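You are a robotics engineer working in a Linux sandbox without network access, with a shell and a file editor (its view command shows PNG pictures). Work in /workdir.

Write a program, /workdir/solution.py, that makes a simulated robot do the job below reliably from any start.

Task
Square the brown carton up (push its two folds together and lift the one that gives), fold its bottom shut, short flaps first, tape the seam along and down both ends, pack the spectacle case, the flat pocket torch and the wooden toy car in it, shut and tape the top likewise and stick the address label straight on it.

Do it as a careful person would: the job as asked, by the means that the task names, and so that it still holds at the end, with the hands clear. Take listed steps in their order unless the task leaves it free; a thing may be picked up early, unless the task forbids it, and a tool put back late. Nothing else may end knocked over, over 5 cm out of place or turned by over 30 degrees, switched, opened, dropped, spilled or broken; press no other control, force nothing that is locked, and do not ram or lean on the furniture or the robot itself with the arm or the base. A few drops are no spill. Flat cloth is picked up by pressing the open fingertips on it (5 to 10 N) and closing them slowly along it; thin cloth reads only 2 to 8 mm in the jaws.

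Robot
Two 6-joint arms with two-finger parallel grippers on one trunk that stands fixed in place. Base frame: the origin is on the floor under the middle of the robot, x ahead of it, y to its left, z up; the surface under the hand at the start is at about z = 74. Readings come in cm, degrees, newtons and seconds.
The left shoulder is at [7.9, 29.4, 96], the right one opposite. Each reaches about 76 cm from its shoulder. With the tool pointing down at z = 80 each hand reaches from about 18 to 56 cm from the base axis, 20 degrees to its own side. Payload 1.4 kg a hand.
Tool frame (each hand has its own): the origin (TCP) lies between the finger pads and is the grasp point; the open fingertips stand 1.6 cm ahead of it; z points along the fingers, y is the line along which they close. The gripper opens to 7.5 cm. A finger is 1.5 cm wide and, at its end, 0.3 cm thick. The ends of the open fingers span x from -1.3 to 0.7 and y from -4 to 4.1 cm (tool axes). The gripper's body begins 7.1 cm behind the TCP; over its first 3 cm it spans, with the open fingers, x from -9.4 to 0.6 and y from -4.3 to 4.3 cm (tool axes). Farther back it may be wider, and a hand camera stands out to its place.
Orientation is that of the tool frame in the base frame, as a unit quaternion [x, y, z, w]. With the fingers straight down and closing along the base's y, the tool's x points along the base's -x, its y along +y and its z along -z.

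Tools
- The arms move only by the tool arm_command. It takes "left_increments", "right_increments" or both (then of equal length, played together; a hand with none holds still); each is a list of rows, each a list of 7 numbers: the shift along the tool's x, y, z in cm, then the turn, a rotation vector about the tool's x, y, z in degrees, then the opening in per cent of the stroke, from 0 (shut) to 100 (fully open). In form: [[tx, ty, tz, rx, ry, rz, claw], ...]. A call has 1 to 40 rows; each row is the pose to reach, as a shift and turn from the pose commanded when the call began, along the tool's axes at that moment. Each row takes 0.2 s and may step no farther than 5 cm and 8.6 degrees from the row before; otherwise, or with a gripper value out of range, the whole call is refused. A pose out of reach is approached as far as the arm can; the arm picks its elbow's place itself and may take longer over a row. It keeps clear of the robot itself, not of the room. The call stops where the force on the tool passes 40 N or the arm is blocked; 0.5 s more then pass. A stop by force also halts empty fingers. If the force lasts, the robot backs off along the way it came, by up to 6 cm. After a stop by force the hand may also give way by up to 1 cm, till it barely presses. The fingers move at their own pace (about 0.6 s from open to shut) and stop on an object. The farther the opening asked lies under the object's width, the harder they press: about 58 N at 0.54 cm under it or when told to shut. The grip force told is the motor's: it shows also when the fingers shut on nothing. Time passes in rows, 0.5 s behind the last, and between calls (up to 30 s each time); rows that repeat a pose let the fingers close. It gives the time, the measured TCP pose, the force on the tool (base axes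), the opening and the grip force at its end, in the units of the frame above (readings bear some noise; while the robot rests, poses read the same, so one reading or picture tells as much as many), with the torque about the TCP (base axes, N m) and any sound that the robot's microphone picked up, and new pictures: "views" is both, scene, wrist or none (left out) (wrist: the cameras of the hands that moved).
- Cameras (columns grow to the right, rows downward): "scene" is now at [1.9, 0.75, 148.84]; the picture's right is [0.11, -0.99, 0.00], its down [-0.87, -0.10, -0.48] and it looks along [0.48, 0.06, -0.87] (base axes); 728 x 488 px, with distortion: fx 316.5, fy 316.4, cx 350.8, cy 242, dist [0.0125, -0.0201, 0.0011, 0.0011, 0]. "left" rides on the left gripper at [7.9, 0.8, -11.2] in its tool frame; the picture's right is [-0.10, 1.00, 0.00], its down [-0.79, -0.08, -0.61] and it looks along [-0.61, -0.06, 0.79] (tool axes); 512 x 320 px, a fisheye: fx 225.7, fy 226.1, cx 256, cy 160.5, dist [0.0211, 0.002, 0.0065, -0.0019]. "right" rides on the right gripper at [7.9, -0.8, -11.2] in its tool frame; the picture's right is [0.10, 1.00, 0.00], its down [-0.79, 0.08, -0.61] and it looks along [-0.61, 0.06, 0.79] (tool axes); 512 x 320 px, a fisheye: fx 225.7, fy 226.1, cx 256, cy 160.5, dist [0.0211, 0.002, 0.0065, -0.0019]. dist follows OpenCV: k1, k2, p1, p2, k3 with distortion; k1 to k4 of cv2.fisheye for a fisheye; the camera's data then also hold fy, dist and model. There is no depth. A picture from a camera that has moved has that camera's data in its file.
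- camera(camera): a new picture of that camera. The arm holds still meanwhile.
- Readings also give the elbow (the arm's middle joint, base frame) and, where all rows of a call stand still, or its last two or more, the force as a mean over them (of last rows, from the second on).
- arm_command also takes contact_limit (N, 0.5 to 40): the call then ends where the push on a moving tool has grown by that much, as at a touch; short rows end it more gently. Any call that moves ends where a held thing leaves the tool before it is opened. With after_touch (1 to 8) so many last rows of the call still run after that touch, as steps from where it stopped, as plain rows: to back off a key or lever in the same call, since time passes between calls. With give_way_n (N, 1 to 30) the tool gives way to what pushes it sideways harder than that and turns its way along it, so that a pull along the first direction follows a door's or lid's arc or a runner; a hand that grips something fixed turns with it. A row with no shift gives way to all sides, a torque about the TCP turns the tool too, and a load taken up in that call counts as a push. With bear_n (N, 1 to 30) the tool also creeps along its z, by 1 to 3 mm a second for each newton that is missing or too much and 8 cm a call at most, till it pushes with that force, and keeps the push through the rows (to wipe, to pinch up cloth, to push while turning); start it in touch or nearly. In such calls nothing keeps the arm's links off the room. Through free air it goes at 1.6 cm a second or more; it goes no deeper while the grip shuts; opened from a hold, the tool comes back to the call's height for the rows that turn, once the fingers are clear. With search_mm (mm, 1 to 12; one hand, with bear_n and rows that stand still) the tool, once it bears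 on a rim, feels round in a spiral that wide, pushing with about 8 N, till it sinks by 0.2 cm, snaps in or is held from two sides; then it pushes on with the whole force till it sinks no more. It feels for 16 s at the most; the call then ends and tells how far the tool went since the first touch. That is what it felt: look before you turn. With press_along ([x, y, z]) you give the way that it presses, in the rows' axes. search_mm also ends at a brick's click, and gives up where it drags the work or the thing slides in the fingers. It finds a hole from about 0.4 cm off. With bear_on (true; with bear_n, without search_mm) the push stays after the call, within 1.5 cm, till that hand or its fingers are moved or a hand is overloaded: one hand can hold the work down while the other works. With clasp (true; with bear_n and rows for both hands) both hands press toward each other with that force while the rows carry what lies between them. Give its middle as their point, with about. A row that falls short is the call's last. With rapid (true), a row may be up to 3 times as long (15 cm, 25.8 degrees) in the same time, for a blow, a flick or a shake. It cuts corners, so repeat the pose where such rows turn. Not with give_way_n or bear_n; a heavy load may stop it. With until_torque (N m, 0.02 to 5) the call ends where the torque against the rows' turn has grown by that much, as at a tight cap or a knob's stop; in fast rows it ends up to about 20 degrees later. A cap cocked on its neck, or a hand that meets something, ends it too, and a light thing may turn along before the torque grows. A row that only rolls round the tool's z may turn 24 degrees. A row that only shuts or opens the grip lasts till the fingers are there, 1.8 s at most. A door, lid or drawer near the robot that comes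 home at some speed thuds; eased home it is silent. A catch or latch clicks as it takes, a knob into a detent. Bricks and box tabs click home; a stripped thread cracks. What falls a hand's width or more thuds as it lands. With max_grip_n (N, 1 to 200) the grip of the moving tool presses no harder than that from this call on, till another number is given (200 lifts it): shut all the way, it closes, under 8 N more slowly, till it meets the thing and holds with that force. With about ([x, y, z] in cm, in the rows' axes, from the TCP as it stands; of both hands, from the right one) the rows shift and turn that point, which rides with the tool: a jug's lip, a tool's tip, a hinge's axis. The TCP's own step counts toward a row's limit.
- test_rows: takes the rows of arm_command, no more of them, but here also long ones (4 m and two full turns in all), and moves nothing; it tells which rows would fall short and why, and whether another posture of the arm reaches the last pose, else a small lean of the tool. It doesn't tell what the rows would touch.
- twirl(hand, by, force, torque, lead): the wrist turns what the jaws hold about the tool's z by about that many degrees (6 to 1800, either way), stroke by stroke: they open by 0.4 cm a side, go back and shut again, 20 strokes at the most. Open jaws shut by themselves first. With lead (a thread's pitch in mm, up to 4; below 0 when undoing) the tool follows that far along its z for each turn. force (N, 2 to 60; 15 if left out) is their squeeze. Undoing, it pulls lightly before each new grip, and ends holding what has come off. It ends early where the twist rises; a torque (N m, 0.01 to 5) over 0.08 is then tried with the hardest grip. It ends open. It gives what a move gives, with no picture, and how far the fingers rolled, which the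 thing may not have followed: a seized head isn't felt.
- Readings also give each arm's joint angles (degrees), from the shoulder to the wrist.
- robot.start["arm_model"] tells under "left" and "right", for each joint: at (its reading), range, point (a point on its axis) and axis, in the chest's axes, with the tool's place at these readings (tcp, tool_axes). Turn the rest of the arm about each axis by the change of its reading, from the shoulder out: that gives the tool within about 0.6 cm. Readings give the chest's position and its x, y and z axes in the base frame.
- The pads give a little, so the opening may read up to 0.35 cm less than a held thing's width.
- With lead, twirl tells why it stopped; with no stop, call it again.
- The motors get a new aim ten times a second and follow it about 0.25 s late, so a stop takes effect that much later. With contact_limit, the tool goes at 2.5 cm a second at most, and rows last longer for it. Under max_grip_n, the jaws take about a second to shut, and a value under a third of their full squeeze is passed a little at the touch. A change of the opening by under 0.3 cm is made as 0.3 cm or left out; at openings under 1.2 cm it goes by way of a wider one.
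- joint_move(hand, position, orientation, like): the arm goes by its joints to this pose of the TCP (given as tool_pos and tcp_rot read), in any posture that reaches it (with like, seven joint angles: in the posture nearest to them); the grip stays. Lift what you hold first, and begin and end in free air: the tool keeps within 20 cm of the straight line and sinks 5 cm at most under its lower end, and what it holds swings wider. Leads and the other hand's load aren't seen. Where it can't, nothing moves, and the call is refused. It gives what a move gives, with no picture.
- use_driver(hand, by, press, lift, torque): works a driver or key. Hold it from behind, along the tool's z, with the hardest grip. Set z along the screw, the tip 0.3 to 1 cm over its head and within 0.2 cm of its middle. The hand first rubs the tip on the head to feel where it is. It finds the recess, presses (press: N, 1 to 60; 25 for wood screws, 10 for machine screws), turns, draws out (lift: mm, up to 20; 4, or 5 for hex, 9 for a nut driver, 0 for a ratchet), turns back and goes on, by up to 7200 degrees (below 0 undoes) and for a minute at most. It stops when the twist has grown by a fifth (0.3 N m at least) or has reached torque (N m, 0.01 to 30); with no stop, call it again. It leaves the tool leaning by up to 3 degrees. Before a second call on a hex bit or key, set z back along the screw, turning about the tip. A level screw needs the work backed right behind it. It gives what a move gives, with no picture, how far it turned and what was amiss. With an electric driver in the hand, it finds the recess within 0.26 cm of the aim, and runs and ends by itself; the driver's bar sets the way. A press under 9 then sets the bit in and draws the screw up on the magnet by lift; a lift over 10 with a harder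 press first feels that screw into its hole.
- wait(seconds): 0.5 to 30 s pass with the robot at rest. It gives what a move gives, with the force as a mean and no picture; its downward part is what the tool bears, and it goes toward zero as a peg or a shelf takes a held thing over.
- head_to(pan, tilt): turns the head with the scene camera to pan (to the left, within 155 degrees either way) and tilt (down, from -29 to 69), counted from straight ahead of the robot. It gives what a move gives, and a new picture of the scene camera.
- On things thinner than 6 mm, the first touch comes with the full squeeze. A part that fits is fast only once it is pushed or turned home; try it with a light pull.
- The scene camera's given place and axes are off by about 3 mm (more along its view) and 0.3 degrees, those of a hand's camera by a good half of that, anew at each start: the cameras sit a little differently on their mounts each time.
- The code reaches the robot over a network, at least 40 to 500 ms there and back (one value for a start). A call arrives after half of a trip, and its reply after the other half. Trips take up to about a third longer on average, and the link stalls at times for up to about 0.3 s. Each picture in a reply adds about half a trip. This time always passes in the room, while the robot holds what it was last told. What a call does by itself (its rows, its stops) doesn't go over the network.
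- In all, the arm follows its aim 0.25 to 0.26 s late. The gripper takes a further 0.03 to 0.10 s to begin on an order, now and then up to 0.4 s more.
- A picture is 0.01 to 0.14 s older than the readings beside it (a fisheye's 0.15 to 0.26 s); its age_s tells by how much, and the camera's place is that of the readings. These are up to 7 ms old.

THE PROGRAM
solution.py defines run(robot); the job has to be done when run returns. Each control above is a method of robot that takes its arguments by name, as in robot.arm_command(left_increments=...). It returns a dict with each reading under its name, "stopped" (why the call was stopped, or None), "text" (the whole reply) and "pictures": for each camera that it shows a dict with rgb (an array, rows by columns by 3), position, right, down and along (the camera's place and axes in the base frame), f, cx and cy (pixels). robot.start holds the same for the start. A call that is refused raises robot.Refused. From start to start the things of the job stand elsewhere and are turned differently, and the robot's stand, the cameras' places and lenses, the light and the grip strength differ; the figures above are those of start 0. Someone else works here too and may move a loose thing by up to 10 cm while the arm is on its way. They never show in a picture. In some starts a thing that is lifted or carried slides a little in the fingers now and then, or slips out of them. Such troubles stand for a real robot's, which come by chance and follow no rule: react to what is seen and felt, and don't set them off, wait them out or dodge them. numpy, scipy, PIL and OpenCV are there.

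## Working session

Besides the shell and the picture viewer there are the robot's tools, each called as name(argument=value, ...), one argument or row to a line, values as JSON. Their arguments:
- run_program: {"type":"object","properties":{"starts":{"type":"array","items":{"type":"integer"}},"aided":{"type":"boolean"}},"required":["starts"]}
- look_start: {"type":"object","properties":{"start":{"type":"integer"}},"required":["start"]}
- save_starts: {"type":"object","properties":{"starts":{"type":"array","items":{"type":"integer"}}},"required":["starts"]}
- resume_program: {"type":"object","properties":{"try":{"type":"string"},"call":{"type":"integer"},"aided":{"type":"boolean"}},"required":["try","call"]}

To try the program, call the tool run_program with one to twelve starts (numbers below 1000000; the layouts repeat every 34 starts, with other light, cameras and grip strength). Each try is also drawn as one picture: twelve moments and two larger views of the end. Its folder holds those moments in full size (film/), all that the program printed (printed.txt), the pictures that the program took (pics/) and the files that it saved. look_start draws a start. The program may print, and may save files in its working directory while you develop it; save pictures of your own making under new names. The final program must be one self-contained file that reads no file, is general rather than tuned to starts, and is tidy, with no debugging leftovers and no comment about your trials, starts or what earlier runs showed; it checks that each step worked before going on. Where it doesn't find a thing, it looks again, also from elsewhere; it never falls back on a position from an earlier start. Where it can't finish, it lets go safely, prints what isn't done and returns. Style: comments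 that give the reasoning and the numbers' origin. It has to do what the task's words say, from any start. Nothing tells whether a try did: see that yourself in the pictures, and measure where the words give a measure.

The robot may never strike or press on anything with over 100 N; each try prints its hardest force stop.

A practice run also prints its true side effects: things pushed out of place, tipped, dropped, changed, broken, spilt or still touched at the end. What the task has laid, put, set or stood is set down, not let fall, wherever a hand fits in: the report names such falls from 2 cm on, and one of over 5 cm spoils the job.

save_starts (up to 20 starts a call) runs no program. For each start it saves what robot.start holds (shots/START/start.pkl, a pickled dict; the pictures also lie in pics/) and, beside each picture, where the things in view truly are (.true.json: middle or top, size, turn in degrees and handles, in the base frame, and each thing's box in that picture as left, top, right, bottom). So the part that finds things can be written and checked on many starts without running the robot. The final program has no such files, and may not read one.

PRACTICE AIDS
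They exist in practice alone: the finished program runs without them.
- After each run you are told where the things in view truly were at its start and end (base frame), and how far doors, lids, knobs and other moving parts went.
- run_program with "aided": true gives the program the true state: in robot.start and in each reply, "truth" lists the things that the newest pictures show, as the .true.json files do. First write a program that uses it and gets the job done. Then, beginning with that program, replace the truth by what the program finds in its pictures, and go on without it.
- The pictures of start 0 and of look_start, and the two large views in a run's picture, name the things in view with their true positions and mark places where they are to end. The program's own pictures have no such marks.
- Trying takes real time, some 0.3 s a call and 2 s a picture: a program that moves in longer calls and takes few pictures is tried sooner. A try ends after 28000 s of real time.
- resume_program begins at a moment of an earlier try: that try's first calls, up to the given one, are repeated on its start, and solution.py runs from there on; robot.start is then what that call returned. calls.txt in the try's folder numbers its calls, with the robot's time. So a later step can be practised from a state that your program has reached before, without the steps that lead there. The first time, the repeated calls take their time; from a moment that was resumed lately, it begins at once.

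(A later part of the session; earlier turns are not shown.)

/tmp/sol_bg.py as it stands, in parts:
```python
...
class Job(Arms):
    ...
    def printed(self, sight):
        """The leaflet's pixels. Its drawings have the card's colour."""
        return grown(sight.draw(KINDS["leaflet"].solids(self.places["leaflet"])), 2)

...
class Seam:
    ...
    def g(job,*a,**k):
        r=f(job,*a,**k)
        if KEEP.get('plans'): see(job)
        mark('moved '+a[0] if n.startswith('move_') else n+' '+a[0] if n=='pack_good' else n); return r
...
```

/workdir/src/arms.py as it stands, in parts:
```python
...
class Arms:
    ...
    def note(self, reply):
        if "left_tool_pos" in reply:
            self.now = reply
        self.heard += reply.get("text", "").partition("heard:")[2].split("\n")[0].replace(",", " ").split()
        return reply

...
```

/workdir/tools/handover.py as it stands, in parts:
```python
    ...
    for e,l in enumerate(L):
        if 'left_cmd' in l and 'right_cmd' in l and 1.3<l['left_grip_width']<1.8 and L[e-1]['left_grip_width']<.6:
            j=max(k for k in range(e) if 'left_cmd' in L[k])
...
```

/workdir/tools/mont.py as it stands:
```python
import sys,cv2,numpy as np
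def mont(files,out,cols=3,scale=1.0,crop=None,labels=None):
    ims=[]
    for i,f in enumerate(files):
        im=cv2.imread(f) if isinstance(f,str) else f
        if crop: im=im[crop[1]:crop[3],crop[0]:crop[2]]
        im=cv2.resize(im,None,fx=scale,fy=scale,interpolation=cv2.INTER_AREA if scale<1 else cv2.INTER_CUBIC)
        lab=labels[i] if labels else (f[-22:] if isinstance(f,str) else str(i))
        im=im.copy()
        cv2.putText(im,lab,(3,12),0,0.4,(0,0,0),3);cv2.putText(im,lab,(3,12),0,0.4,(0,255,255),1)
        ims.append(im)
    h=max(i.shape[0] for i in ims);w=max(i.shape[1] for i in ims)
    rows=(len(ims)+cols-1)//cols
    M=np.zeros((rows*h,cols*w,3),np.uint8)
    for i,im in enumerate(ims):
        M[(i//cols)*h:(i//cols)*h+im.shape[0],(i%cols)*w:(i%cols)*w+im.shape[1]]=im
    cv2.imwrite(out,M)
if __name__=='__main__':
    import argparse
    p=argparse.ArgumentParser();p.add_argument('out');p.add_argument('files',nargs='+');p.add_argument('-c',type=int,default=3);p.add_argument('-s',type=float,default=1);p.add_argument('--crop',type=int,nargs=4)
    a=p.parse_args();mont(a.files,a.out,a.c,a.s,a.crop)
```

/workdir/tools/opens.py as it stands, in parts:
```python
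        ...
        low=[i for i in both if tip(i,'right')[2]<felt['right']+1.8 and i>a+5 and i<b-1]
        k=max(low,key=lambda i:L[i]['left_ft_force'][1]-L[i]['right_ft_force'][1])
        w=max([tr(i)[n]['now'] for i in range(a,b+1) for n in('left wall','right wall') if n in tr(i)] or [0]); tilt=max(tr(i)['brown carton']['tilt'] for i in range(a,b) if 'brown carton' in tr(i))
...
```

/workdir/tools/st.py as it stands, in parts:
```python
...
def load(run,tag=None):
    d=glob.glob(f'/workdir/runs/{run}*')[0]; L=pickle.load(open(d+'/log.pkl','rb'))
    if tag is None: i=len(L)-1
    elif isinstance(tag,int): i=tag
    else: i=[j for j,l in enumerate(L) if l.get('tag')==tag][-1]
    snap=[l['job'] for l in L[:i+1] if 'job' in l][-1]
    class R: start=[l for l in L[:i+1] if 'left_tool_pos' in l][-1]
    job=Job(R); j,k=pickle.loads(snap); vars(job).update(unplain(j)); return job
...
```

```bash
cd /workdir; cat tools/lg.py tools/tr.py; ./py tools/lg.py 079_start2 236 265; ./py tools/tr.py 079_start2 236 265 | cut -c1-220; ls runs/079_start2/pics | sed -n 30,70p | tr '\n' ' '
```

```text
# ./py tools/lg.py RUN [i j]: tips, tool z, commands and forces of a run's log
import sys,pickle,glob,numpy as np
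exec(open('/workdir/src/geo.py').read()); TIP=vec(-0.3,0,1.6); np.set_printoptions(precision=1,suppress=True,linewidth=200)
L=pickle.load(open((glob.glob(f'/workdir/runs/{sys.argv[1]}*')[0] if '_start' not in sys.argv[1] else f'/workdir/runs/{sys.argv[1]}')+'/log.pkl','rb'))
a,b=(int(sys.argv[2]),int(sys.argv[3])) if len(sys.argv)>3 else (0,len(L))
for i in range(a,min(b+1,len(L))):
    r=L[i]
    for h in HANDS:
        if h+'_cmd' in r:
            T=pose(r[h+'_tool_pos'],Rot.from_quat(r[h+'_tcp_rot']).as_matrix()); C=r[h+'_cmd']; z=T[:3,2]
            print(i,f"t{r['t']:.0f}",h[0],'tip',apply(T,TIP),'lag',apply(T,TIP)-apply(C,TIP),'az %.0f p %.0f'%(bearing(z),90-acos(-z[2])),'y',T[:3,1],'F',np.round(r[h+'_ft_force']),'w',r[h+'_grip_width'],r.get('tag',''))
# ./py tools/tr.py RUN [i j]: carton truth at each scene picture
import sys,pickle,glob
L=pickle.load(open((glob.glob(f'/workdir/runs/{sys.argv[1]}*')[0] if '_start' not in sys.argv[1] else f'/workdir/runs/{sys.argv[1]}')+'/log.pkl','rb'))
a,b=(int(sys.argv[2]),int(sys.argv[3])) if len(sys.argv)>3 else (0,len(L))
for i in range(a,min(b+1,len(L))):
    t={x['name'].replace('brown carton ',''):x for x in L[i].get('truth') or []}
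    c=t.get('brown carton'); g=lambda k:round(t[k]['now']) if k in t else '-'
    if len(sys.argv)>4:
        for n in sys.argv[4:]:
            for k,x in t.items():
                if n in k: print(i,k,x.get('centre'),x.get('yaw'),x.get('tilt'))
    elif c and 'left_cmd' not in L[i] and 'right_cmd' not in L[i]: print(i,c.get('centre'),c.get('yaw'),c.get('tilt'),'walls',*[g(k+' wall') for k in('left','back','right')],'bot',*[g(k+' bottom flap') for k in('left','right','front','back')],'top',*[g(k+' top flap') for k in('left','right','front','back')],L[i].get('tag',''))
236 t504 l tip [ 38.8 -14.3 100.1] lag [0.  0.  0.1] az -49 p 34 y [0.8 0.6 0. ] F [-1.  2. -1.] w 7.5 
238 t505 l tip [ 38.7 -14.4  99.9] lag [-0.  -0.1  0.1] az -49 p 35 y [ 0.8  0.7 -0. ] F [-1.  2. -1.] w 7.5 
239 t510 l tip [ 39.7 -15.2  93.5] lag [ 4.1 -5.1  7.1] az -49 p 31 y [ 0.7  0.7 -0. ] F [ 1.  1. 21.] w 7.5 
240 t511 l tip [ 39.7 -15.5  93.8] lag [ 3.6 -4.8  6.8] az -49 p 30 y [ 0.8  0.7 -0. ] F [ 0.  1. 20.] w 3.5 
243 t514 l tip [ 38.8 -14.2  99.8] lag [ 0.   0.1 -0.1] az -49 p 35 y [ 0.8  0.7 -0. ] F [ 2. -1.  0.] w 3.5 
245 t516 l tip [ 39.5 -13.6 100. ] lag [-0.1 -0.1  0. ] az -49 p 35 y [ 0.8  0.7 -0. ] F [ 1. -3. -1.] w 7.5 
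247 t517 l tip [ 39.5 -13.4  99.8] lag [-0.   0.  -0.1] az -49 p 35 y [0.8 0.7 0. ] F [-0.  0. -1.] w 7.5 
248 t521 l tip [ 38.4 -12.2  90.1] lag [ 2.1 -2.9  3.6] az -50 p 40 y [ 0.8  0.7 -0. ] F [ 1.  1. 13.] w 7.5 
249 t523 l tip [ 38.1 -12.5  90.1] lag [ 2.2 -1.8  2.8] az -49 p 40 y [ 0.8  0.7 -0. ] F [ 2.  2. 10.] w 6.35 
253 t527 l tip [ 39.5 -13.2  99.3] lag [-0.   0.3 -0.6] az -49 p 36 y [0.8 0.6 0. ] F [ 1.  0. -2.] w 3.55 
256 t531 l tip [ 31.3 -15.2 100.1] lag [ 0.  -0.1  0.1] az -32 p 55 y [ 0.5  0.9 -0. ] F [-0.  3. -2.] w 7.47 
258 t534 l tip [ 31.6 -10.9  99.9] lag [ 0.   0.1 -0.1] az -44 p 45 y [0.7 0.7 0. ] F [ 0. -3.  1.] w 7.47 
260 t535 l tip [ 31.5 -11.   99.9] lag [-0.   0.2 -0.1] az -45 p 45 y [ 0.7  0.7 -0. ] F [-0.  0.  0.] w 7.47 
261 t539 l tip [ 32.2 -12.4  93.5] lag [ 3.2 -5.1  5.2] az -47 p 41 y [ 0.7  0.7 -0. ] F [ 1.  0. 20.] w 7.47 
262 t540 l tip [ 32.3 -12.6  93.8] lag [ 2.9 -4.8  5.1] az -47 p 40 y [ 0.7  0.7 -0. ] F [-0. -0. 20.] w 3.46 
237 [36.6, -24.7, 87.1] -49.0 90 walls 89 91 - bot 88 88 52 48 top 0 - 2 0 
241 [36.7, -24.7, 87.1] -49.0 90 walls 89 91 - bot 90 90 90 89 top 0 - 1 1 
242 [36.7, -24.7, 87.1] -49.0 90 walls 89 91 - bot 90 90 90 89 top 0 - 1 1 
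244 [36.7, -24.7, 87.1] -49.0 90 walls 89 91 - bot 88 88 52 53 top 0 - 1 1 
246 [36.4, -25.0, 87.1] -48.0 90 walls 89 91 - bot 88 88 52 53 top 0 - 1 1 
250 [32.9, -24.8, 88.2] -51.0 90 walls 89 91 - bot 140 88 52 57 top 0 - 5 -4 
251 [32.9, -24.8, 88.2] -51.0 90 walls 89 91 - bot 140 88 52 57 top 0 - 5 -4 
252 [32.8, -25.8, 90.3] -35.0 94 walls 88 92 - bot 89 88 52 21 top 0 - 1 -1 
254 [33.0, -25.6, 91.0] -33.0 95 walls 88 92 88 bot 89 88 52 22 top 0 - - -1 
255 [33.0, -25.6, 91.0] -33.0 95 walls 88 92 88 bot 89 88 52 22 top 0 - - -1 
257 [30.4, -21.7, 87.1] -44.0 90 walls 88 92 - bot 89 88 52 40 top 0 - 1 0 
259 [30.2, -20.8, 87.1] -47.0 90 walls 88 92 - bot 89 88 52 40 top 0 - 1 0 
263 [30.3, -20.7, 87.1] -47.0 90 walls 88 92 - bot 90 90 90 90 top 0 - 0 0 
264 [30.3, -20.7, 87.1] -47.0 90 walls 88 92 - bot 90 90 90 90 top 0 - 0 0 press_long_flaps
265 [30.3, -20.7, 87.1] -47.0 90 walls 88 92 - bot 90 90 90 90 top 0 - 0 0 
126_scene.png 128_scene.json 128_scene.png 141_scene.json 141_scene.png 143_scene.json 143_scene.png 152_scene.json 152_scene.png 154_scene.json 154_scene.png 159_scene.json 159_scene.png 161_scene.json 161_scene.png 170_scene.json 170_scene.png 172_scene.json 172_scene.png 176_scene.json 176_scene.png 178_scene.json 178_scene.png 181_scene.json 181_scene.png 184_scene.json 184_scene.png 191_scene.json 191_scene.png 204_scene.json 204_scene.png 218_scene.json 218_scene.png 220_scene.json 220_scene.png 223_scene.json 223_scene.png 231_scene.json 231_scene.png 247_scene.json 247_scene.png 
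```

```bash
cd /workdir; cat tools/pic.py; ./py tools/pic.py 079_start2 237 242 246 250 251 252 -c 3 -z 1; grep -h "dark " runs/07[6-9]_start*/printed.txt | sort | uniq -c | sort -k3 -n | tail -50
```

```text
# ./py tools/pic.py RUN_startN i j ... [-c cols] [-s scale] [-z 1 = no crop]: pictures of these log entries -> /tmp/m.png
import sys,glob,os,cv2
sys.path.insert(0,'/workdir/tools')
from mont import mont
a=sys.argv[1:]; opt={}
for k in('-c','-s','-z'):
    if k in a: i=a.index(k); opt[k]=float(a[i+1]); del a[i:i+2]
files=[];labs=[]
for w in a:
    if 'start' in w:
        d='/workdir/runs/'+w; run=w
        pics=sorted(glob.glob(d+'/pics/*.png'),key=lambda f:int(os.path.basename(f).split('_')[0])); pics=[p for p in pics if not os.path.basename(p).startswith('000')]
        idx=[int(l.split()[0]) for l in open(d+'/calls.txt') if l.split()[-1] in('camera','head_to')][-len(pics):]
        if os.path.exists(d+'/offset'): idx=[i-int(open(d+'/offset').read()) for i in idx]
        continue
    k=min(range(len(idx)),key=lambda k:abs(idx[k]-int(w))); im=cv2.imread(pics[k])
    if not opt.get('-z'): im=im[30:330,230:550] if 'scene' in pics[k] else im[10:310,96:416]
    files.append(im); labs.append(f'{run} #{idx[k]}')
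mont(files,'/tmp/m.png',int(opt.get('-c',3)),opt.get('-s',1.6),None,labs)
      1    dark 2 78 jut 31 117
      1    dark 3 197 jut 0 133
      1    dark 3 91 jut 0 164
      1    dark 4 109 jut 0 22
      1    dark 4 260 jut 0 110
      1    dark 4 260 jut 0 117
      1    dark 4 53 jut 0 148
      1    dark 4 74 jut 23 131
      1    dark 4 74 jut 31 133
      1    dark 5 120 jut 9 112
      1    dark 5 198 jut 0 188
      1    dark 5 203 jut 0 70
      1    dark 5 223 jut 0 81
      1    dark 6 127 jut 14 110
      1    dark 6 146 jut 0 119
      1    dark 7 201 jut 0 83
      1    dark 8 137 jut 0 115
      1    dark 8 77 jut 0 201
      1    dark 9 139 jut 0 207
      1    dark 9 184 jut 0 185
      1    dark 9 82 jut 0 204
      1    dark 10 143 jut 0 113
      1    dark 10 202 jut 0 76
      1    dark 10 228 jut 0 106
      1    dark 11 228 jut 0 105
      1    dark 11 88 jut 5 118
      1    dark 12 246 jut 0 185
      1    dark 13 260 jut 0 197
      1    dark 14 337 jut 0 120
      1    dark 15 139 jut 0 206
      1    dark 16 121 jut 0 169
      1    dark 18 130 jut 0 171
      1    dark 19 161 jut 0 161
      1    dark 20 152 jut 0 160
      1    dark 21 232 jut 0 117
      1    dark 22 201 jut 0 79
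      1    dark 23 256 jut 0 107
      1    dark 26 126 jut 0 161
      1    dark 27 123 jut 0 183
      1    dark 29 114 jut 0 162
      1    dark 30 128 jut 14 164
      1    dark 30 194 jut 0 109
      1    dark 32 141 jut 0 171
      1    dark 35 72 jut 0 217
      1    dark 37 200 jut 0 108
      1    dark 37 76 jut 0 187
      1    dark 41 117 jut 0 171
      1    dark 76 431 jut 81 186
      1    dark 145 230 jut 0 76
      1    dark 155 226 jut 0 80
```

View /tmp/m.png

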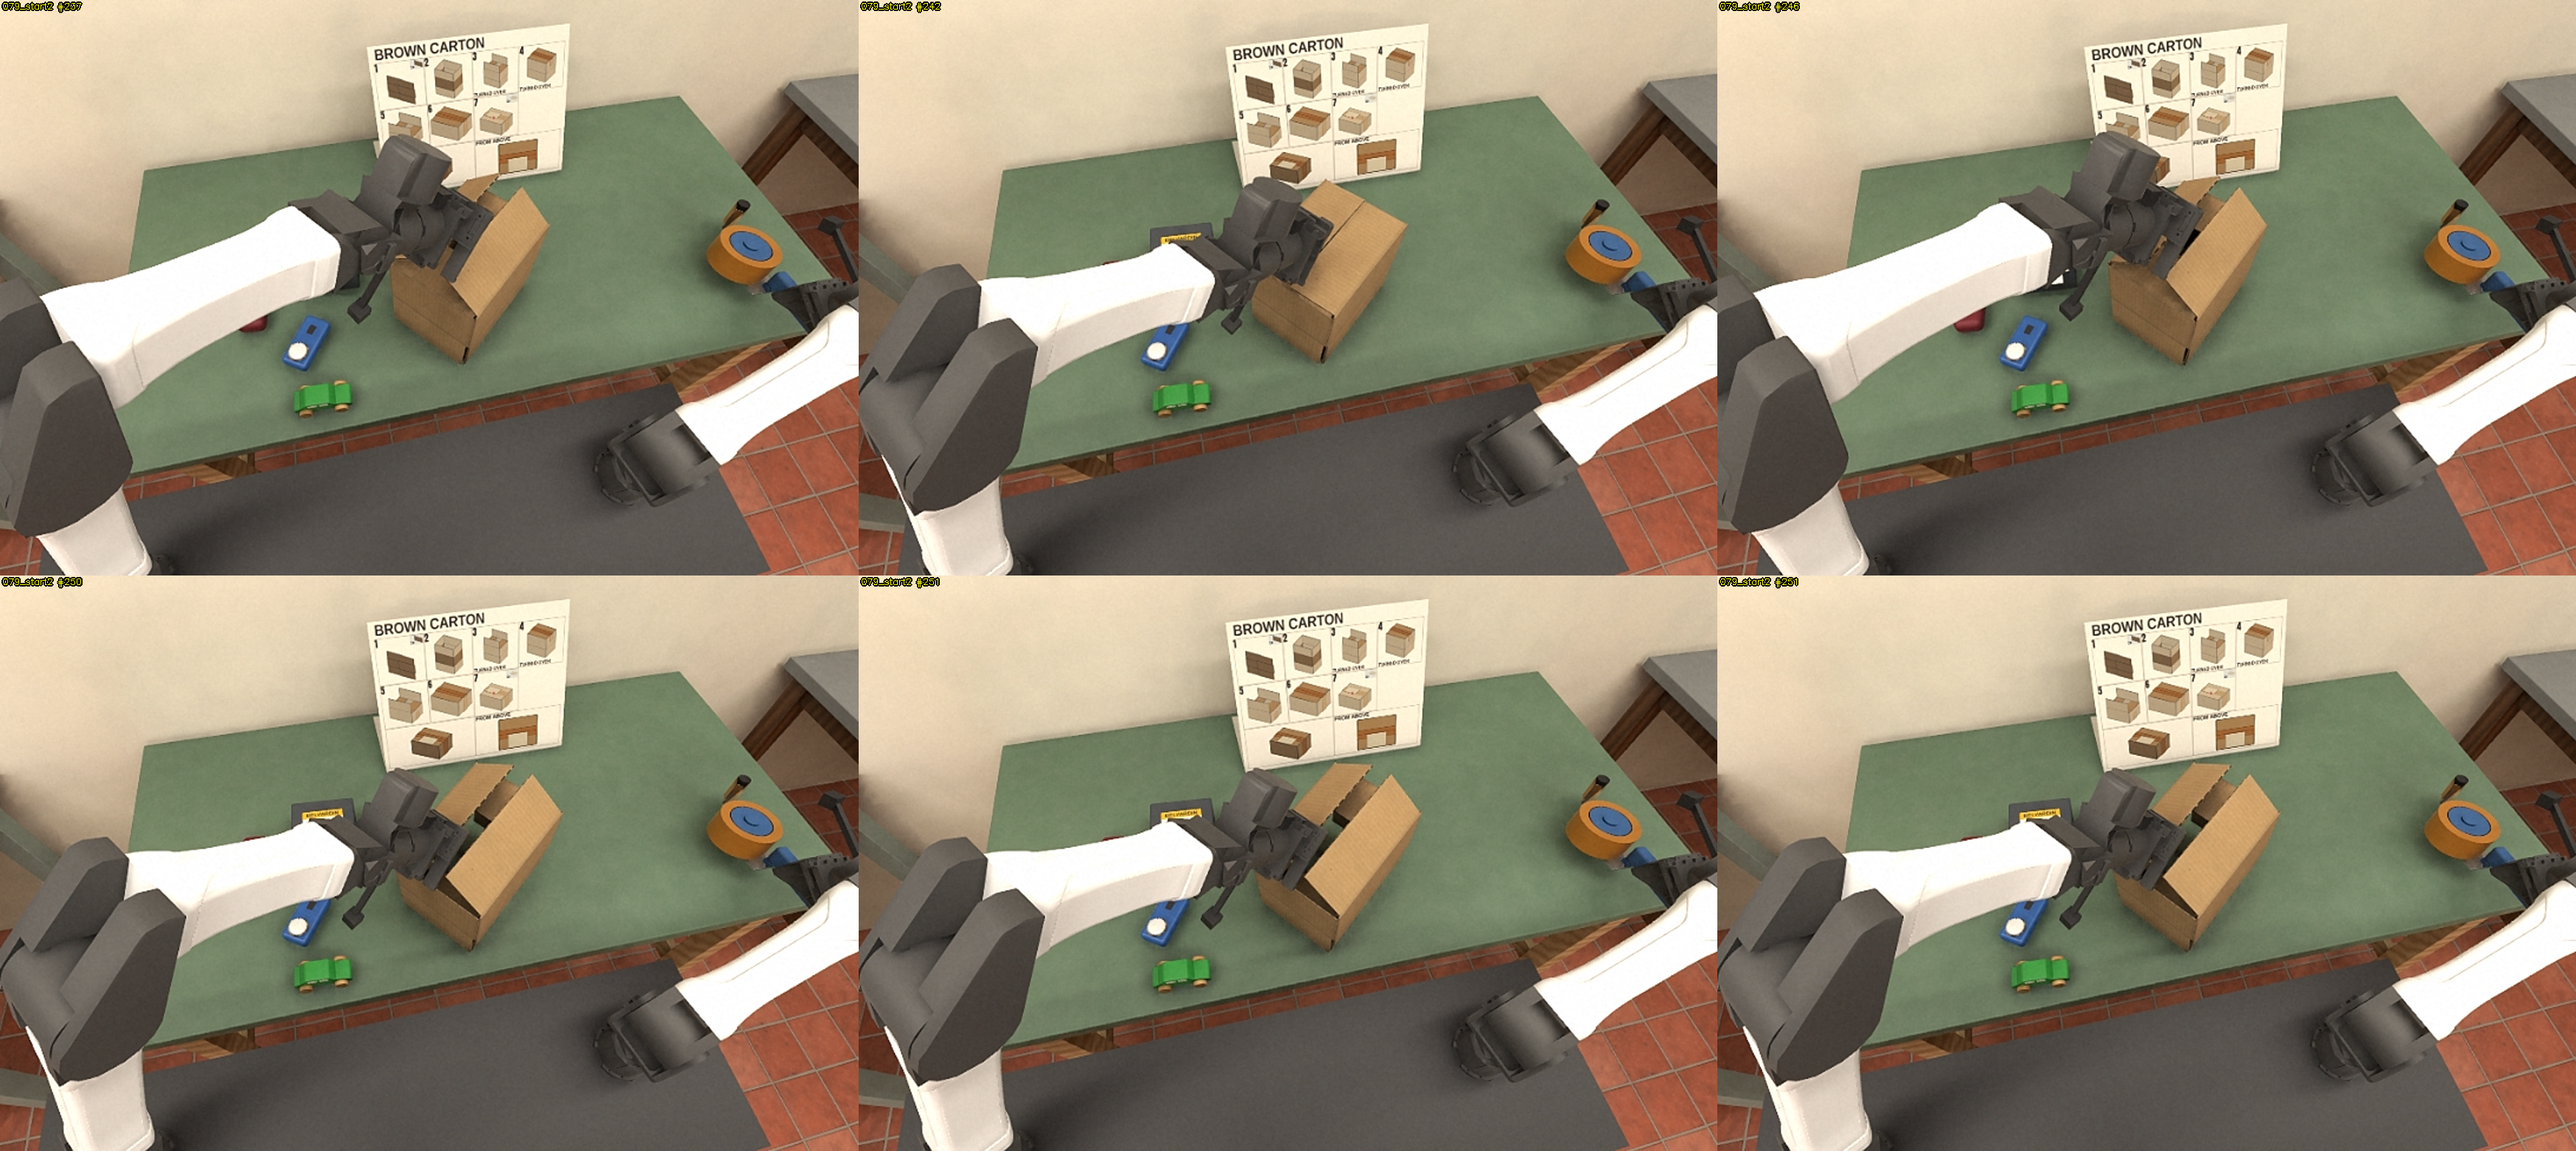

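```bash
cd /workdir; for s in 7 20; do echo ---- $s; grep -v '^ *$' runs/079_start$s/printed.txt | grep -v "seen \[" | cut -c1-200 | awk '/shut_end/{p=1} p' | head -60; done
```

```text
---- 7
== shut_end #221 t520 cpu24
   clasp 2.0 lacking 2.0 nearer 0.0 give 0.11
== slide_to #229 t542 cpu25
   dark 35 72 jut 0 217
   dark 15 139 jut 0 206
== press_long_flaps #251 t579 cpu27
  plan -0.7 hold the carton for the tape (7, 35, -100, -90) l mate@3=0.2
   centre -0.7 0.89 -0.1 0.81
   wall 258 4.5 0 True
   centre -0.9 0.80 0.0 0.75
   heard 274 snap
   centre 1.4 0.86 0.3 0.04
   end 296 0 ['rip']
   heard 298 snap
== draw_tape #299 t678 cpu29
   clasp 2.0 lacking 3.5 nearer 0.0 give 0.14
   clasp 2.0 lacking -2.1 nearer 0.5 give 0.14
== slide_to #319 t730 cpu30
== press_long_flaps #332 t754 cpu31
   centre 0.5 0.75 -0.1 0.10
   wall 339 4.5 0 True
   centre -0.8 0.73 -0.1 0.11
   centre 0.3 0.90 -3.0 0.00
   end 371 0 ['rip']
   heard 373 snap
== draw_tape #374 t843 cpu32
  !! margin 375 left -1.0 [-30.  63. -69.  78. -47. -29.] tape_once
== tape_seam #385 t872 cpu33
   clasp 1.9 lacking 3.2 nearer 0.0 give 0.18
   which [np.float64(0.0), np.float64(0.9248554913294798), np.float64(0.0)]
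== lay_over #395 t910 cpu35
== stand_up #401 t932 cpu36
== slide_to #407 t944 cpu36
== turn_over #407 t944 cpu36
== moved spectacle case #422 t978 cpu37
#435 t1008 r [ 44.9 -25.7  78.5] e [ 0.9 -0.   0.2] 2 F [-1.  0.  2.] w 5.17  the right forearm leant on something, up to 6 N
#436 t1009 r [ 45.2 -25.7  78.3] e [1.2 0.  0.3] 3 F [-1.  1.  2.] w 5.17  the right forearm leant on something, up to 8 N
#437 t1010 r [ 45.4 -25.6  78.2] e [1.4 0.1 0.5] 3 F [-0.  1.  2.] w 5.17  the right forearm leant on something, up to 10 N
#438 t1011 r [ 45.8 -25.6  78. ] e [1.8 0.1 0.6] 4 F [-3.  0.  3.] w 5.17  the right forearm leant on something, up to 12 N
#439 t1012 r [ 46.1 -25.6  77.8] e [2.1 0.  0.7] 5 F [-4.  0.  4.] w 5.17  the right forearm leant on something, up to 15 N
#440 t1013 r [ 46.2 -25.5  77.7] e [2.2 0.1 0.9] 5 F [-4.  1.  6.] w 5.17  the right forearm leant on something, up to 18 N
#441 t1014 r [ 46.2 -25.4  77.6] e [2.2 0.3 1.1] 5 F [-4. -0.  8.] w 5.17  the right forearm leant on something, up to 20 N
#442 t1016 r [ 46.7 -25.4  77.4] e [2.7 0.3 0.9] 7 F [-3. -0.  5.] w 6.15  the right forearm leant on something, up to 21 N
#443 t1020 r [ 45.6 -22.3  97.3] e [-0.  -0.  -0.3] 0 F [ 0.  1. -0.] w 6.15  the right forearm leant on something, up to 17 N
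== pack_good spectacle case #444 t1020 cpu38
== moved flat pocket torch #460 t1052 cpu39
== pack_good flat pocket torch #480 t1092 cpu40
== moved wooden toy car #496 t1126 cpu41
== pack_good wooden toy car #515 t1166 cpu42
== slide_to #515 t1166 cpu42
== bend_short_flap #524 t1195 cpu42
== iron_short_flap #530 t1218 cpu43
== bend_short_flap #540 t1248 cpu44
== iron_short_flap #546 t1271 cpu45
== spread_near_flap #561 t1305 cpu47
== hold_short_flaps #565 t1317 cpu47
== finish_long_flap #592 t1372 cpu48
== slide_to #592 t1372 cpu48
== finish_long_flap #622 t1430 cpu49
== shut_end #623 t1437 cpu49
---- 20
== shut_end #179 t406 cpu21
   clasp 1.9 lacking 3.4 nearer 0.0 give 0.13
   clasp 1.9 lacking -2.6 nearer 0.4 give 0.13
== slide_to #188 t426 cpu22
   dark 41 117 jut 0 171
   dark 30 128 jut 14 164
== press_long_flaps #210 t459 cpu24
   centre -1.3 0.67 -0.3 1.47
   wall 217 4.5 0 True
   centre -2.5 1.18 -0.4 1.17
   heard 239 snap
   centre 2.1 0.92 0.7 0.39
   end 260 0 ['rip']
   heard 262 snap
== draw_tape #263 t550 cpu25
== slide_to #274 t578 cpu26
== press_long_flaps #285 t601 cpu26
   centre 0.4 0.76 -0.3 0.17
   wall 292 4.5 0 True
   centre -1.2 0.74 -0.4 0.11
   centre 0.3 0.89 2.4 0.00
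   end 328 0 []
   end 331 -0.9 []
   end 334 0.9 ['rip']
   heard 339 rip, snap
== draw_tape #339 t699 cpu28
== tape_seam #350 t726 cpu28
== slide_to #350 t726 cpu35
  plan -0.4 clasp the carton ((90, 55, -150), (30, 25, 60)) l work0/ball13@1=2.0 r work0/ball40@1=-0.1
   clasp 2.9 lacking 3.7 nearer 0.0 give 0.19
   clasp 2.9 lacking 1.2 nearer 0.7 give 0.19
   which [np.float64(0.0), np.float64(0.9642857142857143), np.float64(0.0)]
== lay_over #361 t775 cpu43
== stand_up #367 t796 cpu44
== slide_to #373 t807 cpu44
== turn_over #373 t807 cpu44
== moved spectacle case #389 t836 cpu45
#400 t860 r [ 45.5 -25.3  78.7] e [1.5 0.1 0.6] 3 F [-2.  0.  2.] w 5.15  the right forearm leant on something, up to 9 N
#401 t861 r [ 46.  -25.3  78.3] e [2.  0.1 0.5] 5 F [-0. -0.  3.] w 5.15  the right forearm leant on something, up to 11 N
#402 t862 r [ 46.3 -25.3  78.2] e [2.3 0.1 0.7] 5 F [-2. -1.  4.] w 5.15  the right forearm leant on something, up to 13 N
#403 t862 r [ 46.4 -25.2  78.1] e [2.3 0.2 0.9] 5 F [-2. -0.  7.] w 5.15  the right forearm leant on something, up to 15 N
#404 t863 r [ 46.3 -25.3  78. ] e [2.3 0.1 1.1] 5 F [-5. -0.  9.] w 5.15  the right forearm leant on something, up to 18 N
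#405 t865 r [ 47.  -25.2  77.8] e [3.  0.1 0.9] 7 F [-2.  0.  6.] w 6.16  the right forearm leant on something, up to 18 N
#406 t869 r [ 45.8 -22.3  97.3] e [ 0.  -0.2 -0.2] 0 F [-0.  0. -1.] w 6.16  the right forearm leant on something, up to 16 N
== pack_good spectacle case #407 t869 cpu46
== moved flat pocket torch #423 t901 cpu47
== pack_good flat pocket torch #444 t934 cpu48
== moved wooden toy car #460 t964 cpu49
#472 t990 r [ 49.3 -23.6  78.4] e [0.6 0.2 0.6] 2 F [-2.  2.  3.] w 3.38  the right forearm leant on something, up to 5 N
#473 t991 r [ 49.5 -23.5  78.3] e [0.9 0.2 0.7] 2 F [-3.  2.  2.] w 3.38  the right forearm leant on something, up to 6 N
#474 t992 r [ 49.9 -23.4  78. ] e [1.3 0.3 0.8] 3 F [-4.  2.  3.] w 3.38  the right forearm leant on something, up to 8 N
#475 t993 r [ 50.1 -23.4  77.9] e [1.4 0.3 0.9] 3 F [-3.  3.  4.] w 3.38  the right forearm leant on something, up to 9 N
#476 t994 r [ 50.3 -23.4  77.7] e [1.7 0.3 1.1] 4 F [-3.  2.  5.] w 3.38  the right forearm leant on something, up to 11 N
#477 t995 r [ 50.4 -23.4  77.6] e [1.8 0.4 1.3] 4 F [-5.  2.  7.] w 3.38  the right forearm leant on something, up to 13 N
#478 t996 r [ 50.4 -23.5  77.4] e [1.7 0.3 1.1] 4 F [-3.  3.  4.] w 4.78  the right forearm leant on something, up to 17 N
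#479 t1000 r [ 45.1 -24.   97.3] e [ 0.  -0.1 -0.2] 0 F [ 0.  0. -0.] w 4.76  the right forearm leant on something, up to 10 N
== pack_good wooden toy car #480 t1000 cpu49
== slide_to #480 t1000 cpu49
== bend_short_flap #489 t1027 cpu50
== iron_short_flap #496 t1052 cpu51
```

```bash
cd /workdir; ./py tools/tr.py 079_start7 236 260 | cut -c1-160; echo; ./py tools/tr.py 079_start20 195 222 | cut -c1-160; ./py tools/lg.py 079_start20 195 210; cat > tools/darks.py <<'E'
# ./py tools/darks.py 079 : truth of the long flaps at each flap_left_up
import sys,pickle,glob,re,os
for d in sorted(sum([glob.glob(f'/workdir/runs/{r}_start*') for r in sys.argv[1:]],[])):
    if not os.path.exists(d+'/log.pkl'): continue
    L=pickle.load(open(d+'/log.pkl','rb')); darks=re.findall(r'dark (\d+) (\d+) jut (\d+) (\d+)',open(d+'/printed.txt').read()); k=0
    for i in range(2,len(L)-2):
        r=L[i]
        if 'left_cmd' in r and 'right_cmd' not in r and 3.3<r['left_grip_width']<6.5 and L[i-1]['left_grip_width']>7 and r['left_tool_pos'][2]>83 and L[i-1]['left_ft_force'][2]>8 and 'left_cmd' not in L[i+1] and 'right_cmd' not in L[i+1] and 'left_cmd' not in L[i+2] and 'right_cmd' not in L[i+2]:
            t={x['name'].replace('brown carton ',''):x for x in L[i+1].get('truth') or []}; g=lambda k:round(t[k]['now']) if k in t else '-'
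            print(os.path.basename(d),i+1,darks[k] if k<len(darks) else None,'bot',*[g(n+' bottom flap') for n in('front','back')],'top',*[g(n+' top flap') for n in('front','back')]); k+=1
E
./py tools/darks.py 077 078 079
```

```text
237 [38.1, -24.6, 87.1] -50.0 90 walls 88 92 - bot 88 88 53 51 top -1 - 0 1 
241 [38.1, -24.6, 87.1] -51.0 90 walls 88 92 - bot 90 90 90 90 top -1 - 0 1 
242 [38.1, -24.6, 87.1] -51.0 90 walls 88 92 - bot 90 90 90 90 top -1 - 0 1 
244 [38.1, -24.6, 87.1] -50.0 90 walls 88 92 - bot 88 88 53 53 top -1 - 0 1 
246 [38.1, -24.6, 87.1] -50.0 90 walls 88 92 - bot 88 88 53 53 top -1 - 0 1 
250 [38.3, -24.6, 87.1] -51.0 90 walls 89 91 - bot 90 89 86 82 top -1 - 3 1 
251 [38.3, -24.6, 87.1] -51.0 90 walls 89 91 - bot 90 89 86 82 top -1 - 3 1 press_long_flaps
252 [38.3, -24.6, 87.1] -51.0 90 walls 89 91 - bot 90 89 87 82 top -1 - 3 1 
254 [38.3, -24.6, 87.1] -51.0 90 walls 89 91 - bot 90 89 87 82 top -1 - 3 1 

196 [36.6, -25.0, 87.1] -49.0 90 walls 90 90 - bot 87 87 51 50 top -1 - 2 0 
200 [36.7, -25.1, 87.1] -49.0 90 walls 90 90 - bot 90 90 90 90 top -1 - 1 0 
201 [36.7, -25.1, 87.1] -49.0 90 walls 90 90 - bot 90 90 90 90 top -1 - 1 0 
203 [36.7, -25.1, 87.1] -49.0 90 walls 90 90 - bot 87 87 53 52 top -1 - 1 0 
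205 [36.7, -25.1, 87.1] -49.0 90 walls 90 90 - bot 87 87 53 52 top -1 - 1 0 
209 [36.6, -25.3, 87.1] -49.0 90 walls 90 90 - bot 89 89 70 72 top -1 - 4 -1 
210 [36.6, -25.3, 87.1] -49.0 90 walls 90 90 - bot 89 89 70 72 top -1 - 4 -1 press_long_flaps
211 [36.6, -25.3, 87.1] -49.0 90 walls 90 90 - bot 89 89 70 72 top -1 - 4 -1 
213 [36.6, -25.3, 87.1] -49.0 90 walls 90 90 - bot 89 89 71 73 top -1 - 4 -2 
195 t438 l tip [ 38.5 -14.3 100.1] lag [-0.1  0.   0.1] az -49 p 35 y [0.8 0.7 0. ] F [-1.  3. -1.] w 7.47 
197 t439 l tip [ 38.6 -14.3 100. ] lag [-0.1  0.   0.2] az -49 p 35 y [0.8 0.7 0. ] F [-2.  2. -2.] w 7.47 
198 t444 l tip [ 39.3 -15.   93. ] lag [ 3.7 -4.8  6.7] az -49 p 32 y [0.8 0.7 0. ] F [-0. -0. 20.] w 7.47 
199 t445 l tip [ 39.3 -15.   93.2] lag [ 3.3 -4.3  6.2] az -49 p 32 y [ 0.8  0.6 -0. ] F [ 0.  1. 16.] w 3.47 
202 t449 l tip [ 38.4 -14.5  99.8] lag [-0.2 -0.2 -0.2] az -50 p 35 y [ 0.8  0.6 -0. ] F [ 1. -0. -1.] w 3.47 
204 t451 l tip [ 39.2 -13.6  99.9] lag [-0.2 -0.2 -0.1] az -49 p 35 y [ 0.8  0.7 -0. ] F [ 0. -1.  0.] w 7.47 
206 t453 l tip [ 39.4 -13.4  99.9] lag [-0.2 -0.2 -0.2] az -49 p 35 y [0.8 0.7 0. ] F [ 1. -2. -0.] w 7.47 
207 t457 l tip [ 40.2 -13.2  93. ] lag [ 3.9 -4.1  6.4] az -48 p 33 y [0.8 0.7 0. ] F [-1.  2. 19.] w 7.47 
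208 t459 l tip [ 39.8 -14.1  93.7] lag [ 3.8 -3.7  6.4] az -48 p 32 y [0.8 0.6 0.1] F [-3.  7. 22.] w 3.68 Traceback (most recent call last):
  File "/workdir/tools/darks.py", line 8, in <module>
    if 'left_cmd' in r and 'right_cmd' not in r and 3.3<r['left_grip_width']<6.5 and L[i-1]['left_grip_width']>7 and r['left_tool_pos'][2]>83 and L[i-1]['left_ft_force'][2]>8 and 'left_cmd' not in L[i+1] and 'right_cmd' not in L[i+1] and 'left_cmd' not in L[i+2] and 'right_cmd' not in L[i+2]:
                                                                                     ~~~~~~^^^^^^^^^^^^^^^^^^^
KeyError: 'left_grip_width'
```

```bash
cd /workdir; cat src/see.py; cat tools/st.py tools/ed.py
```

```text
# ---------------------------------------------------------------- seeing
# Colours as log(red / green) and log(blue / green), less those of the table. That cancels the
# light and the camera's cast: what is left varies by about 0.03.
TINTS = {"table": (0, 0), "card": (0.4, -0.16), "tape": (0.6, -0.5), "red": (0.98, 0.28), "blue": (-0.22, 0.55),
         "lime": (-0.6, -0.5), "grey": (0.17, 0.17), "floor": (0.7, 0)}


def log_colours(rgb):
    c = np.log(cv2.GaussianBlur(rgb, (0, 0), 0.8).astype(np.float32) + 4)
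    return np.dstack([c[..., 0] - c[..., 1], c[..., 2] - c[..., 1], c[..., 1]])


def table_colour(rgb):
    """The colour of the dull green table, or None if hardly any of it shows."""
    c = log_colours(rgb)
    green = (np.abs(c[..., 0] + 0.18) < 0.15) & (np.abs(c[..., 1] + 0.3) < 0.2)
    return np.median(c[green], 0) if green.mean() > 0.03 else None


def corners(block):
    return apply(block.T, np.array(list(itertools.product((-1, 1), repeat=3))) * block.half)


def prism(T, outline, low, high):
    """The points of an outline in the xy plane of T, at two heights."""
    return apply(T, [[x, y, z] for x, y in outline for z in (low, high)])


def oblong(length, width, round_by=0.0):
    return [(i * (length / 2 - a), j * (width / 2 - b)) for i in (-1, 1) for j in (-1, 1)
            for a, b in ((round_by, 0), (0, round_by))]


def circle(x, y, radius):
    return [(x + radius * cos(a), y + radius * sin(a)) for a in range(0, 360, 20)]


def lying(x, y, yaw):
    return pose([x, y, TABLE], rot(Z, yaw))


def grown(mask, by):
    return cv2.dilate(mask.astype(np.uint8), cv2.getStructuringElement(cv2.MORPH_ELLIPSE, (2 * by + 1,) * 2)) > 0


class Sight(View):
    """A view whose pixels are sorted by colour. Things are found by fitting their outlines to these."""

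    def __init__(self, pic, table, tcp=None):
        super().__init__(pic)
        self.tcp = tcp  # of the hand that carries the camera
        c = log_colours(self.rgb) - table
        self.light = c[..., 2]
        self.kinds = np.argmin([np.hypot(c[..., 0] - a, c[..., 1] - b) for a, b in TINTS.values()], 0)
        # The fingers are so dark that their tint means nothing.
        self.kinds[self.light < -2.0] = list(TINTS).index("grey")

    def mask(self, *names):
        return np.isin(self.kinds, [list(TINTS).index(name) for name in names])

    def draw(self, solids, window=None, zoom=1):
        """The silhouette of convex solids, each given by its points, within a window (x, y, width, height)."""
        x, y, w, h = window or (0, 0, *self.kinds.shape[::-1])
        canvas = np.zeros((h * zoom, w * zoom), np.uint8)
        px = ((self.project(np.vstack(solids)) - (x, y) + 0.5) * zoom - 0.5) * 16
        for part in np.split(px.round().astype(np.int32), np.cumsum([len(s) for s in solids])[:-1]):
            cv2.fillConvexPoly(canvas, cv2.convexHull(part), 1, shift=4)
        return canvas

    def behind(self, spheres, margin=1.5):
        """The pixels that these balls may cover."""
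        cube = np.array([unit(d) for d in itertools.product((-1, 0, 1), repeat=3) if any(d)])
        ahead = [b for b in spheres if (b[:3] - self.T[:3, 3]) @ self.T[:3, 2] > b[3] + margin]
        return self.draw([b[:3] + (b[3] + margin) * cube for b in ahead]) > 0 if ahead else self.kinds < 0

    def blobs(self, mask, z, least):
        """The middles, on the level z, of the three largest patches that cover at least so many square cm."""
        _, _, stats, middles = cv2.connectedComponentsWithStats(mask.astype(np.uint8))
        found = []
        for i in 1 + np.argsort(-stats[1:, 4])[:3]:
            p = self.on_plane(middles[i], z * Z)[0]
            if stats[i, 4] * (np.linalg.norm(p - self.T[:3, 3]) / self.K[0, 0]) ** 2 > least:
                found.append(p)
        return found

    def fit(self, score, solids, starts, spread):
        """The parameters whose silhouette gathers the most score (1 for the thing, -1 against it, 0 unknown).

        The search begins at the best of the starts; what the picture leaves open stays there. Also gives
        the shares of the silhouette that speak for it and against it.
        """
        score, spread = score.astype(np.float32), np.asarray(spread, float)
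        start = np.asarray(max(starts, key=lambda p: score[self.draw(solids(*p)) > 0].sum()), float)
        window = cv2.boundingRect(grown(self.draw(solids(*start)), 25).astype(np.uint8))
        x, y, w, h = window
        if not w:
            return start, 0.0, 1.0
        zoom = 3 if w * h < 12000 else 2
        fine = cv2.resize(score[y:y + h, x:x + w], None, fx=zoom, fy=zoom)

        def loss(p):
            inside = self.draw(solids(*p), window, zoom)
            return 5 * np.sum(((p - start) / spread) ** 2) - cv2.mean(fine, inside)[0] * cv2.countNonZero(inside) / zoom**2

        best = start
        for size in (1, -0.5, 0.25):
            simplex = np.vstack([best, best + np.diag(spread * size)])
            options = dict(initial_simplex=simplex, xatol=0.05, fatol=0.5, maxfev=70 * len(start))
            best = minimize(loss, best, method="Nelder-Mead", options=options).x
        inside = fine[self.draw(solids(*best), window, zoom) > 0]
        return (best, np.mean(inside > 0.5), np.mean(inside < -0.5)) if len(inside) else (start, 0.0, 1.0)

    def search(self, score, solids, seeds, yaws, least, long=False):
        """The pose on the table of a thing whose solids(pose) lie round one of the seeds, or None.

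        A hand is tilted by some degrees against its reading. To its camera the table then seems tilted, which would
        misplace a long thing by 3 cm if it were not fitted too.
        """
        def seen(x, y, yaw, *tilt):
            T = lying(x, y, yaw)
            return solids(pose(self.tcp, from_rotvec([*tilt, 0])) @ shifted(T, -self.tcp) if tilt else T)

        count = 5 if long and self.fisheye else 3
        for p in seeds:
            found, share, against = self.fit(score, seen, [(p[0], p[1], yaw, 0, 0)[:count] for yaw in yaws], (2, 2, 12, 3, 3)[:count])
            if share > least and against < max(0.12, 0.25 * share):
                return lying(*found[:3])
        return None

    def dark_line(self, T, length, piece, ground):
        """The sharpest dark line that runs along x within 3 cm of the origin of T, with such ground on both sides.
        Gives its y, and by how much the best piece of it is darker."""
        xs, ys = np.arange(-length / 2, length / 2, 0.25), np.arange(-3.8, 3.8, 0.1)
        px = self.project(apply(T, [[x, y, 0] for x in xs for y in ys])).reshape(len(xs), len(ys), 2).astype(np.float32)
        light, ground = (cv2.remap(image.astype(np.float32), px, None, cv2.INTER_LINEAR) for image in (self.light, ground))
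        depth = (np.minimum(light[:, :-16], light[:, 16:]) - light[:, 8:-8]) * (ground[:, :-16] * ground[:, 16:] > 0.99)
        depth = cv2.blur(depth, (3, 4 * piece), borderType=cv2.BORDER_CONSTANT).max(0)
        return ys[8 + depth.argmax()], depth.max()

    def table(self):
        """The outline of the table top in the base frame."""
        solid = cv2.morphologyEx(self.mask("table").astype(np.uint8), cv2.MORPH_OPEN, np.ones((7, 7)))
        hull = cv2.convexHull(cv2.findNonZero(solid))
        return cv2.convexHull(self.on_plane(hull[:, 0], TABLE * Z)[:, :2].astype(np.float32))


# The things to pack: colour and size.
GOODS = {"spectacle case": ("red", (14.8, 5.2, 3.4)), "wooden toy car": ("lime", (9.6, 4.9, 3.8)),
         "flat pocket torch": ("blue", (10.0, 5.0, 3.0))}


def good_solids(name, T):
    length, width, height = GOODS[name][1]
    if name == "wooden toy car":  # a low body between the wheels, with a cabin on it
        return [prism(T, oblong(9.2, 3.2), 1.0, 2.3), prism(T, oblong(3.4, 2.8), 2.3, height - 0.2)]
    return [prism(T, oblong(length, width, 0.7), 0.4, height - 0.4)]


def find_good(name, sight, allowed):
    # Closing the mask fills the highlights in, which are as pale as the table.
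    own = ~grown(~grown(sight.mask(GOODS[name][0]) & allowed, 3), 3)
    seeds = sight.blobs(own, TABLE + 2, 12)
    return sight.search(own * 1.0 - (sight.mask("table") & ~own), partial(good_solids, name), seeds, range(0, 180, 15), 0.45)


# The tape gun's frame has its origin in the roller, x from the handle toward the roller, y to the side
# of the roll, and z along the roller. Sizes from the pictures.
ROLLER, ROLL, ROLL_RADIUS, HANDLE_Y, GUN_HALF = 1.2, vec(-10.45, 5.75, 0), 5.3, 3.2, 2.9
GUN_WEIGHT, GUN_MIDDLE = 4.5, vec(-13, 4.5, 0)


def gun_solids(G):
    handle = [(x - 23.05, y + HANDLE_Y) for x, y in oblong(13.1, 2.2)]
    return [prism(G, circle(*ROLL[:2], ROLL_RADIUS), -2.45, 2.45), prism(G, handle, -1.6, 1.6)]


def gun_blocks(G):
    return [Block(G @ pose([-8, 5, 0]), (18, 12.5, 5.8)), Block(G @ pose([-23, HANDLE_Y, 0]), (13, 2.4, 3.4))]


def find_gun(sight, allowed):
    own = sight.mask("tape", "blue") & allowed
    from_roll = pose(GUN_HALF * Z - ROLL)
    seeds = sight.blobs(sight.mask("tape") & allowed, TABLE + 4, 15)
    T = sight.search(own * 1.0 - sight.mask("table"), lambda T: gun_solids(T @ from_roll), seeds, range(0, 360, 10), 0.6, True)
    return None if T is None else T @ from_roll


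def flat_solids(T):
    return [prism(T, oblong(LENGTH + WIDTH, HEIGHT + 2 * FLAP - 0.3), 0.1, 1.1)]


def find_flat_carton(sight, allowed):
    """The middle of the flat carton, with x along its walls toward the robot's right."""
    own = sight.mask("card") & allowed
    seeds = sight.blobs(own, TABLE + 1, 300)
    return sight.search(own * 1.0 - sight.mask("table"), flat_solids, seeds, range(-170, -9, 10), 0.5)


# The label, with x toward its yellow head, lies on top of its feeder and juts out at the other end.
LABEL, FEEDER = (11.4, 7.6), (11.8, 12.0, 7.5)


def label_solids(T):
    return [prism(T, oblong(*LABEL), 0, 0)]


def feeder_blocks(label):
    return [Block(label @ pose([2.6, 0, -FEEDER[2] / 2]), FEEDER), Block(label, (*LABEL, 0.2))]


def find_label(sight, allowed):
    z = TABLE + FEEDER[2]
    white = sight.mask("grey") & (sight.light > 0.15) & allowed
    head = sight.mask("tape") & grown(white, 6)
    # Closing the mask fills the print in.
    own = ~grown(~grown(white | head, 3), 3)
    for p in sight.blobs(head, z, 2):
        def solids(T):
            return [prism(T @ pose([-4.7, 0, 0]), oblong(*LABEL), FEEDER[2], FEEDER[2])]
        T = sight.search(own * 2.0 - 1, solids, [p], range(0, 360, 10), 0.85)
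        if T is not None:
            return T @ pose([-4.7, 0, FEEDER[2]])
    return None


# The leaflet stands like a roof, with x pointing away from the robot: its width, front foot, ridge and back foot.
LEAFLET, FOOT, RIDGE, BACK = 42.0, vec(-10.4, 0, 0), vec(5.3, 0, 26.5), vec(8.9, 0, 0)


def leaflet_solids(T):
    return [apply(T, [p + side * LEAFLET / 2 * Y for side in (-1, 1) for p in (FOOT, RIDGE, BACK)])]


def leaflet_blocks(T):
    return [Block(T @ pose((p + RIDGE) / 2, frame(RIDGE - p, y=Y)), (0.6, LEAFLET, np.linalg.norm(RIDGE - p)))
            for p in (FOOT, BACK)]


def find_leaflet(sight, allowed):
    own = (sight.mask("grey") & (sight.light > 0.1) | sight.mask("card", "tape")) & allowed
    seeds = sight.blobs(own, TABLE + 3, 150)
    return sight.search(own * 1.0 - sight.mask("table"), leaflet_solids, seeds, range(-40, 41, 10), 0.1)


def upright_blocks(size, T):
    return [Block(T @ pose(size[2] / 2 * Z), size)]


# For each thing: how it is found, its outline for the cameras and its room for the arms. They are looked
# for in this order, since the later ones share colours with the earlier ones.
Kind = namedtuple("Kind", "find solids blocks")
KINDS = {"carton": Kind(find_flat_carton, flat_solids, partial(upright_blocks, (LENGTH + WIDTH, HEIGHT + 2 * FLAP, 1.2))),
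         "tape gun": Kind(find_gun, gun_solids, gun_blocks),
         **{name: Kind(partial(find_good, name), partial(good_solids, name), partial(upright_blocks, size))
            for name, (_, size) in GOODS.items()},
         "leaflet": Kind(find_leaflet, leaflet_solids, leaflet_blocks),
         "label": Kind(find_label, label_solids, feeder_blocks)}
# exec(open('tools/st.py').read()); job=load('063','lay_gun_down')
import pickle,glob
exec(open('/workdir/solution.py').read().split("RESUME='")[0].split("RESUME=b")[0])
def load(run,tag=None):
    d=glob.glob(f'/workdir/runs/{run}*')[0]; L=pickle.load(open(d+'/log.pkl','rb'))
    if tag is None: i=len(L)-1
    elif isinstance(tag,int): i=tag
    else: i=[j for j,l in enumerate(L) if l.get('tag')==tag][-1]
    snap=[l['job'] for l in L[:i+1] if 'job' in l][-1]
    class R: start=[l for l in L[:i+1] if 'left_tool_pos' in l][-1]
    job=Job(R); j,k=pickle.loads(snap); vars(job).update(unplain(j)); return job
def sight_at(run,i,cam='scene'):
    import json
    d=glob.glob(f'/workdir/runs/{run}*')[0]; pics=[p for p in sorted(glob.glob(d+'/pics/*.png'),key=lambda f:int(os.path.basename(f).split('_')[0])) if not os.path.basename(p).startswith('000')]
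    idx=[int(l.split()[0]) for l in open(d+'/calls.txt') if l.split()[-1] in('camera','head_to')][-len(pics):]
    p=min((abs(k-i),p) for k,p in zip(idx,pics) if cam in os.path.basename(p))[1]
    j=json.load(open(p[:-4]+'.json')); j['rgb']=cv2.imread(p)[...,::-1].copy(); c=table_colour(j['rgb'])
    return Sight(j,c if c is not None else load(run,i).colours['scene'],None if cam=='scene' else load(run,i).at(cam)[:3,3])
def edit(p,*pairs):
    p='/workdir/src/'+p; s=open(p).read()
    for a,b in zip(pairs[::2],pairs[1::2]):
        assert s.count(a)==1,(p,s.count(a),a)
        s=s.replace(a,b)
    open(p,'w').write(s)
def swap(p,first,after,new):
    """replace from the line starting with first up to the one starting with after"""
    p='/workdir/src/'+p; s=open(p).read(); i=s.index(first); j=s.index(after,i+1) if after else len(s)
    open(p,'w').write(s[:i]+new+s[j:])
```

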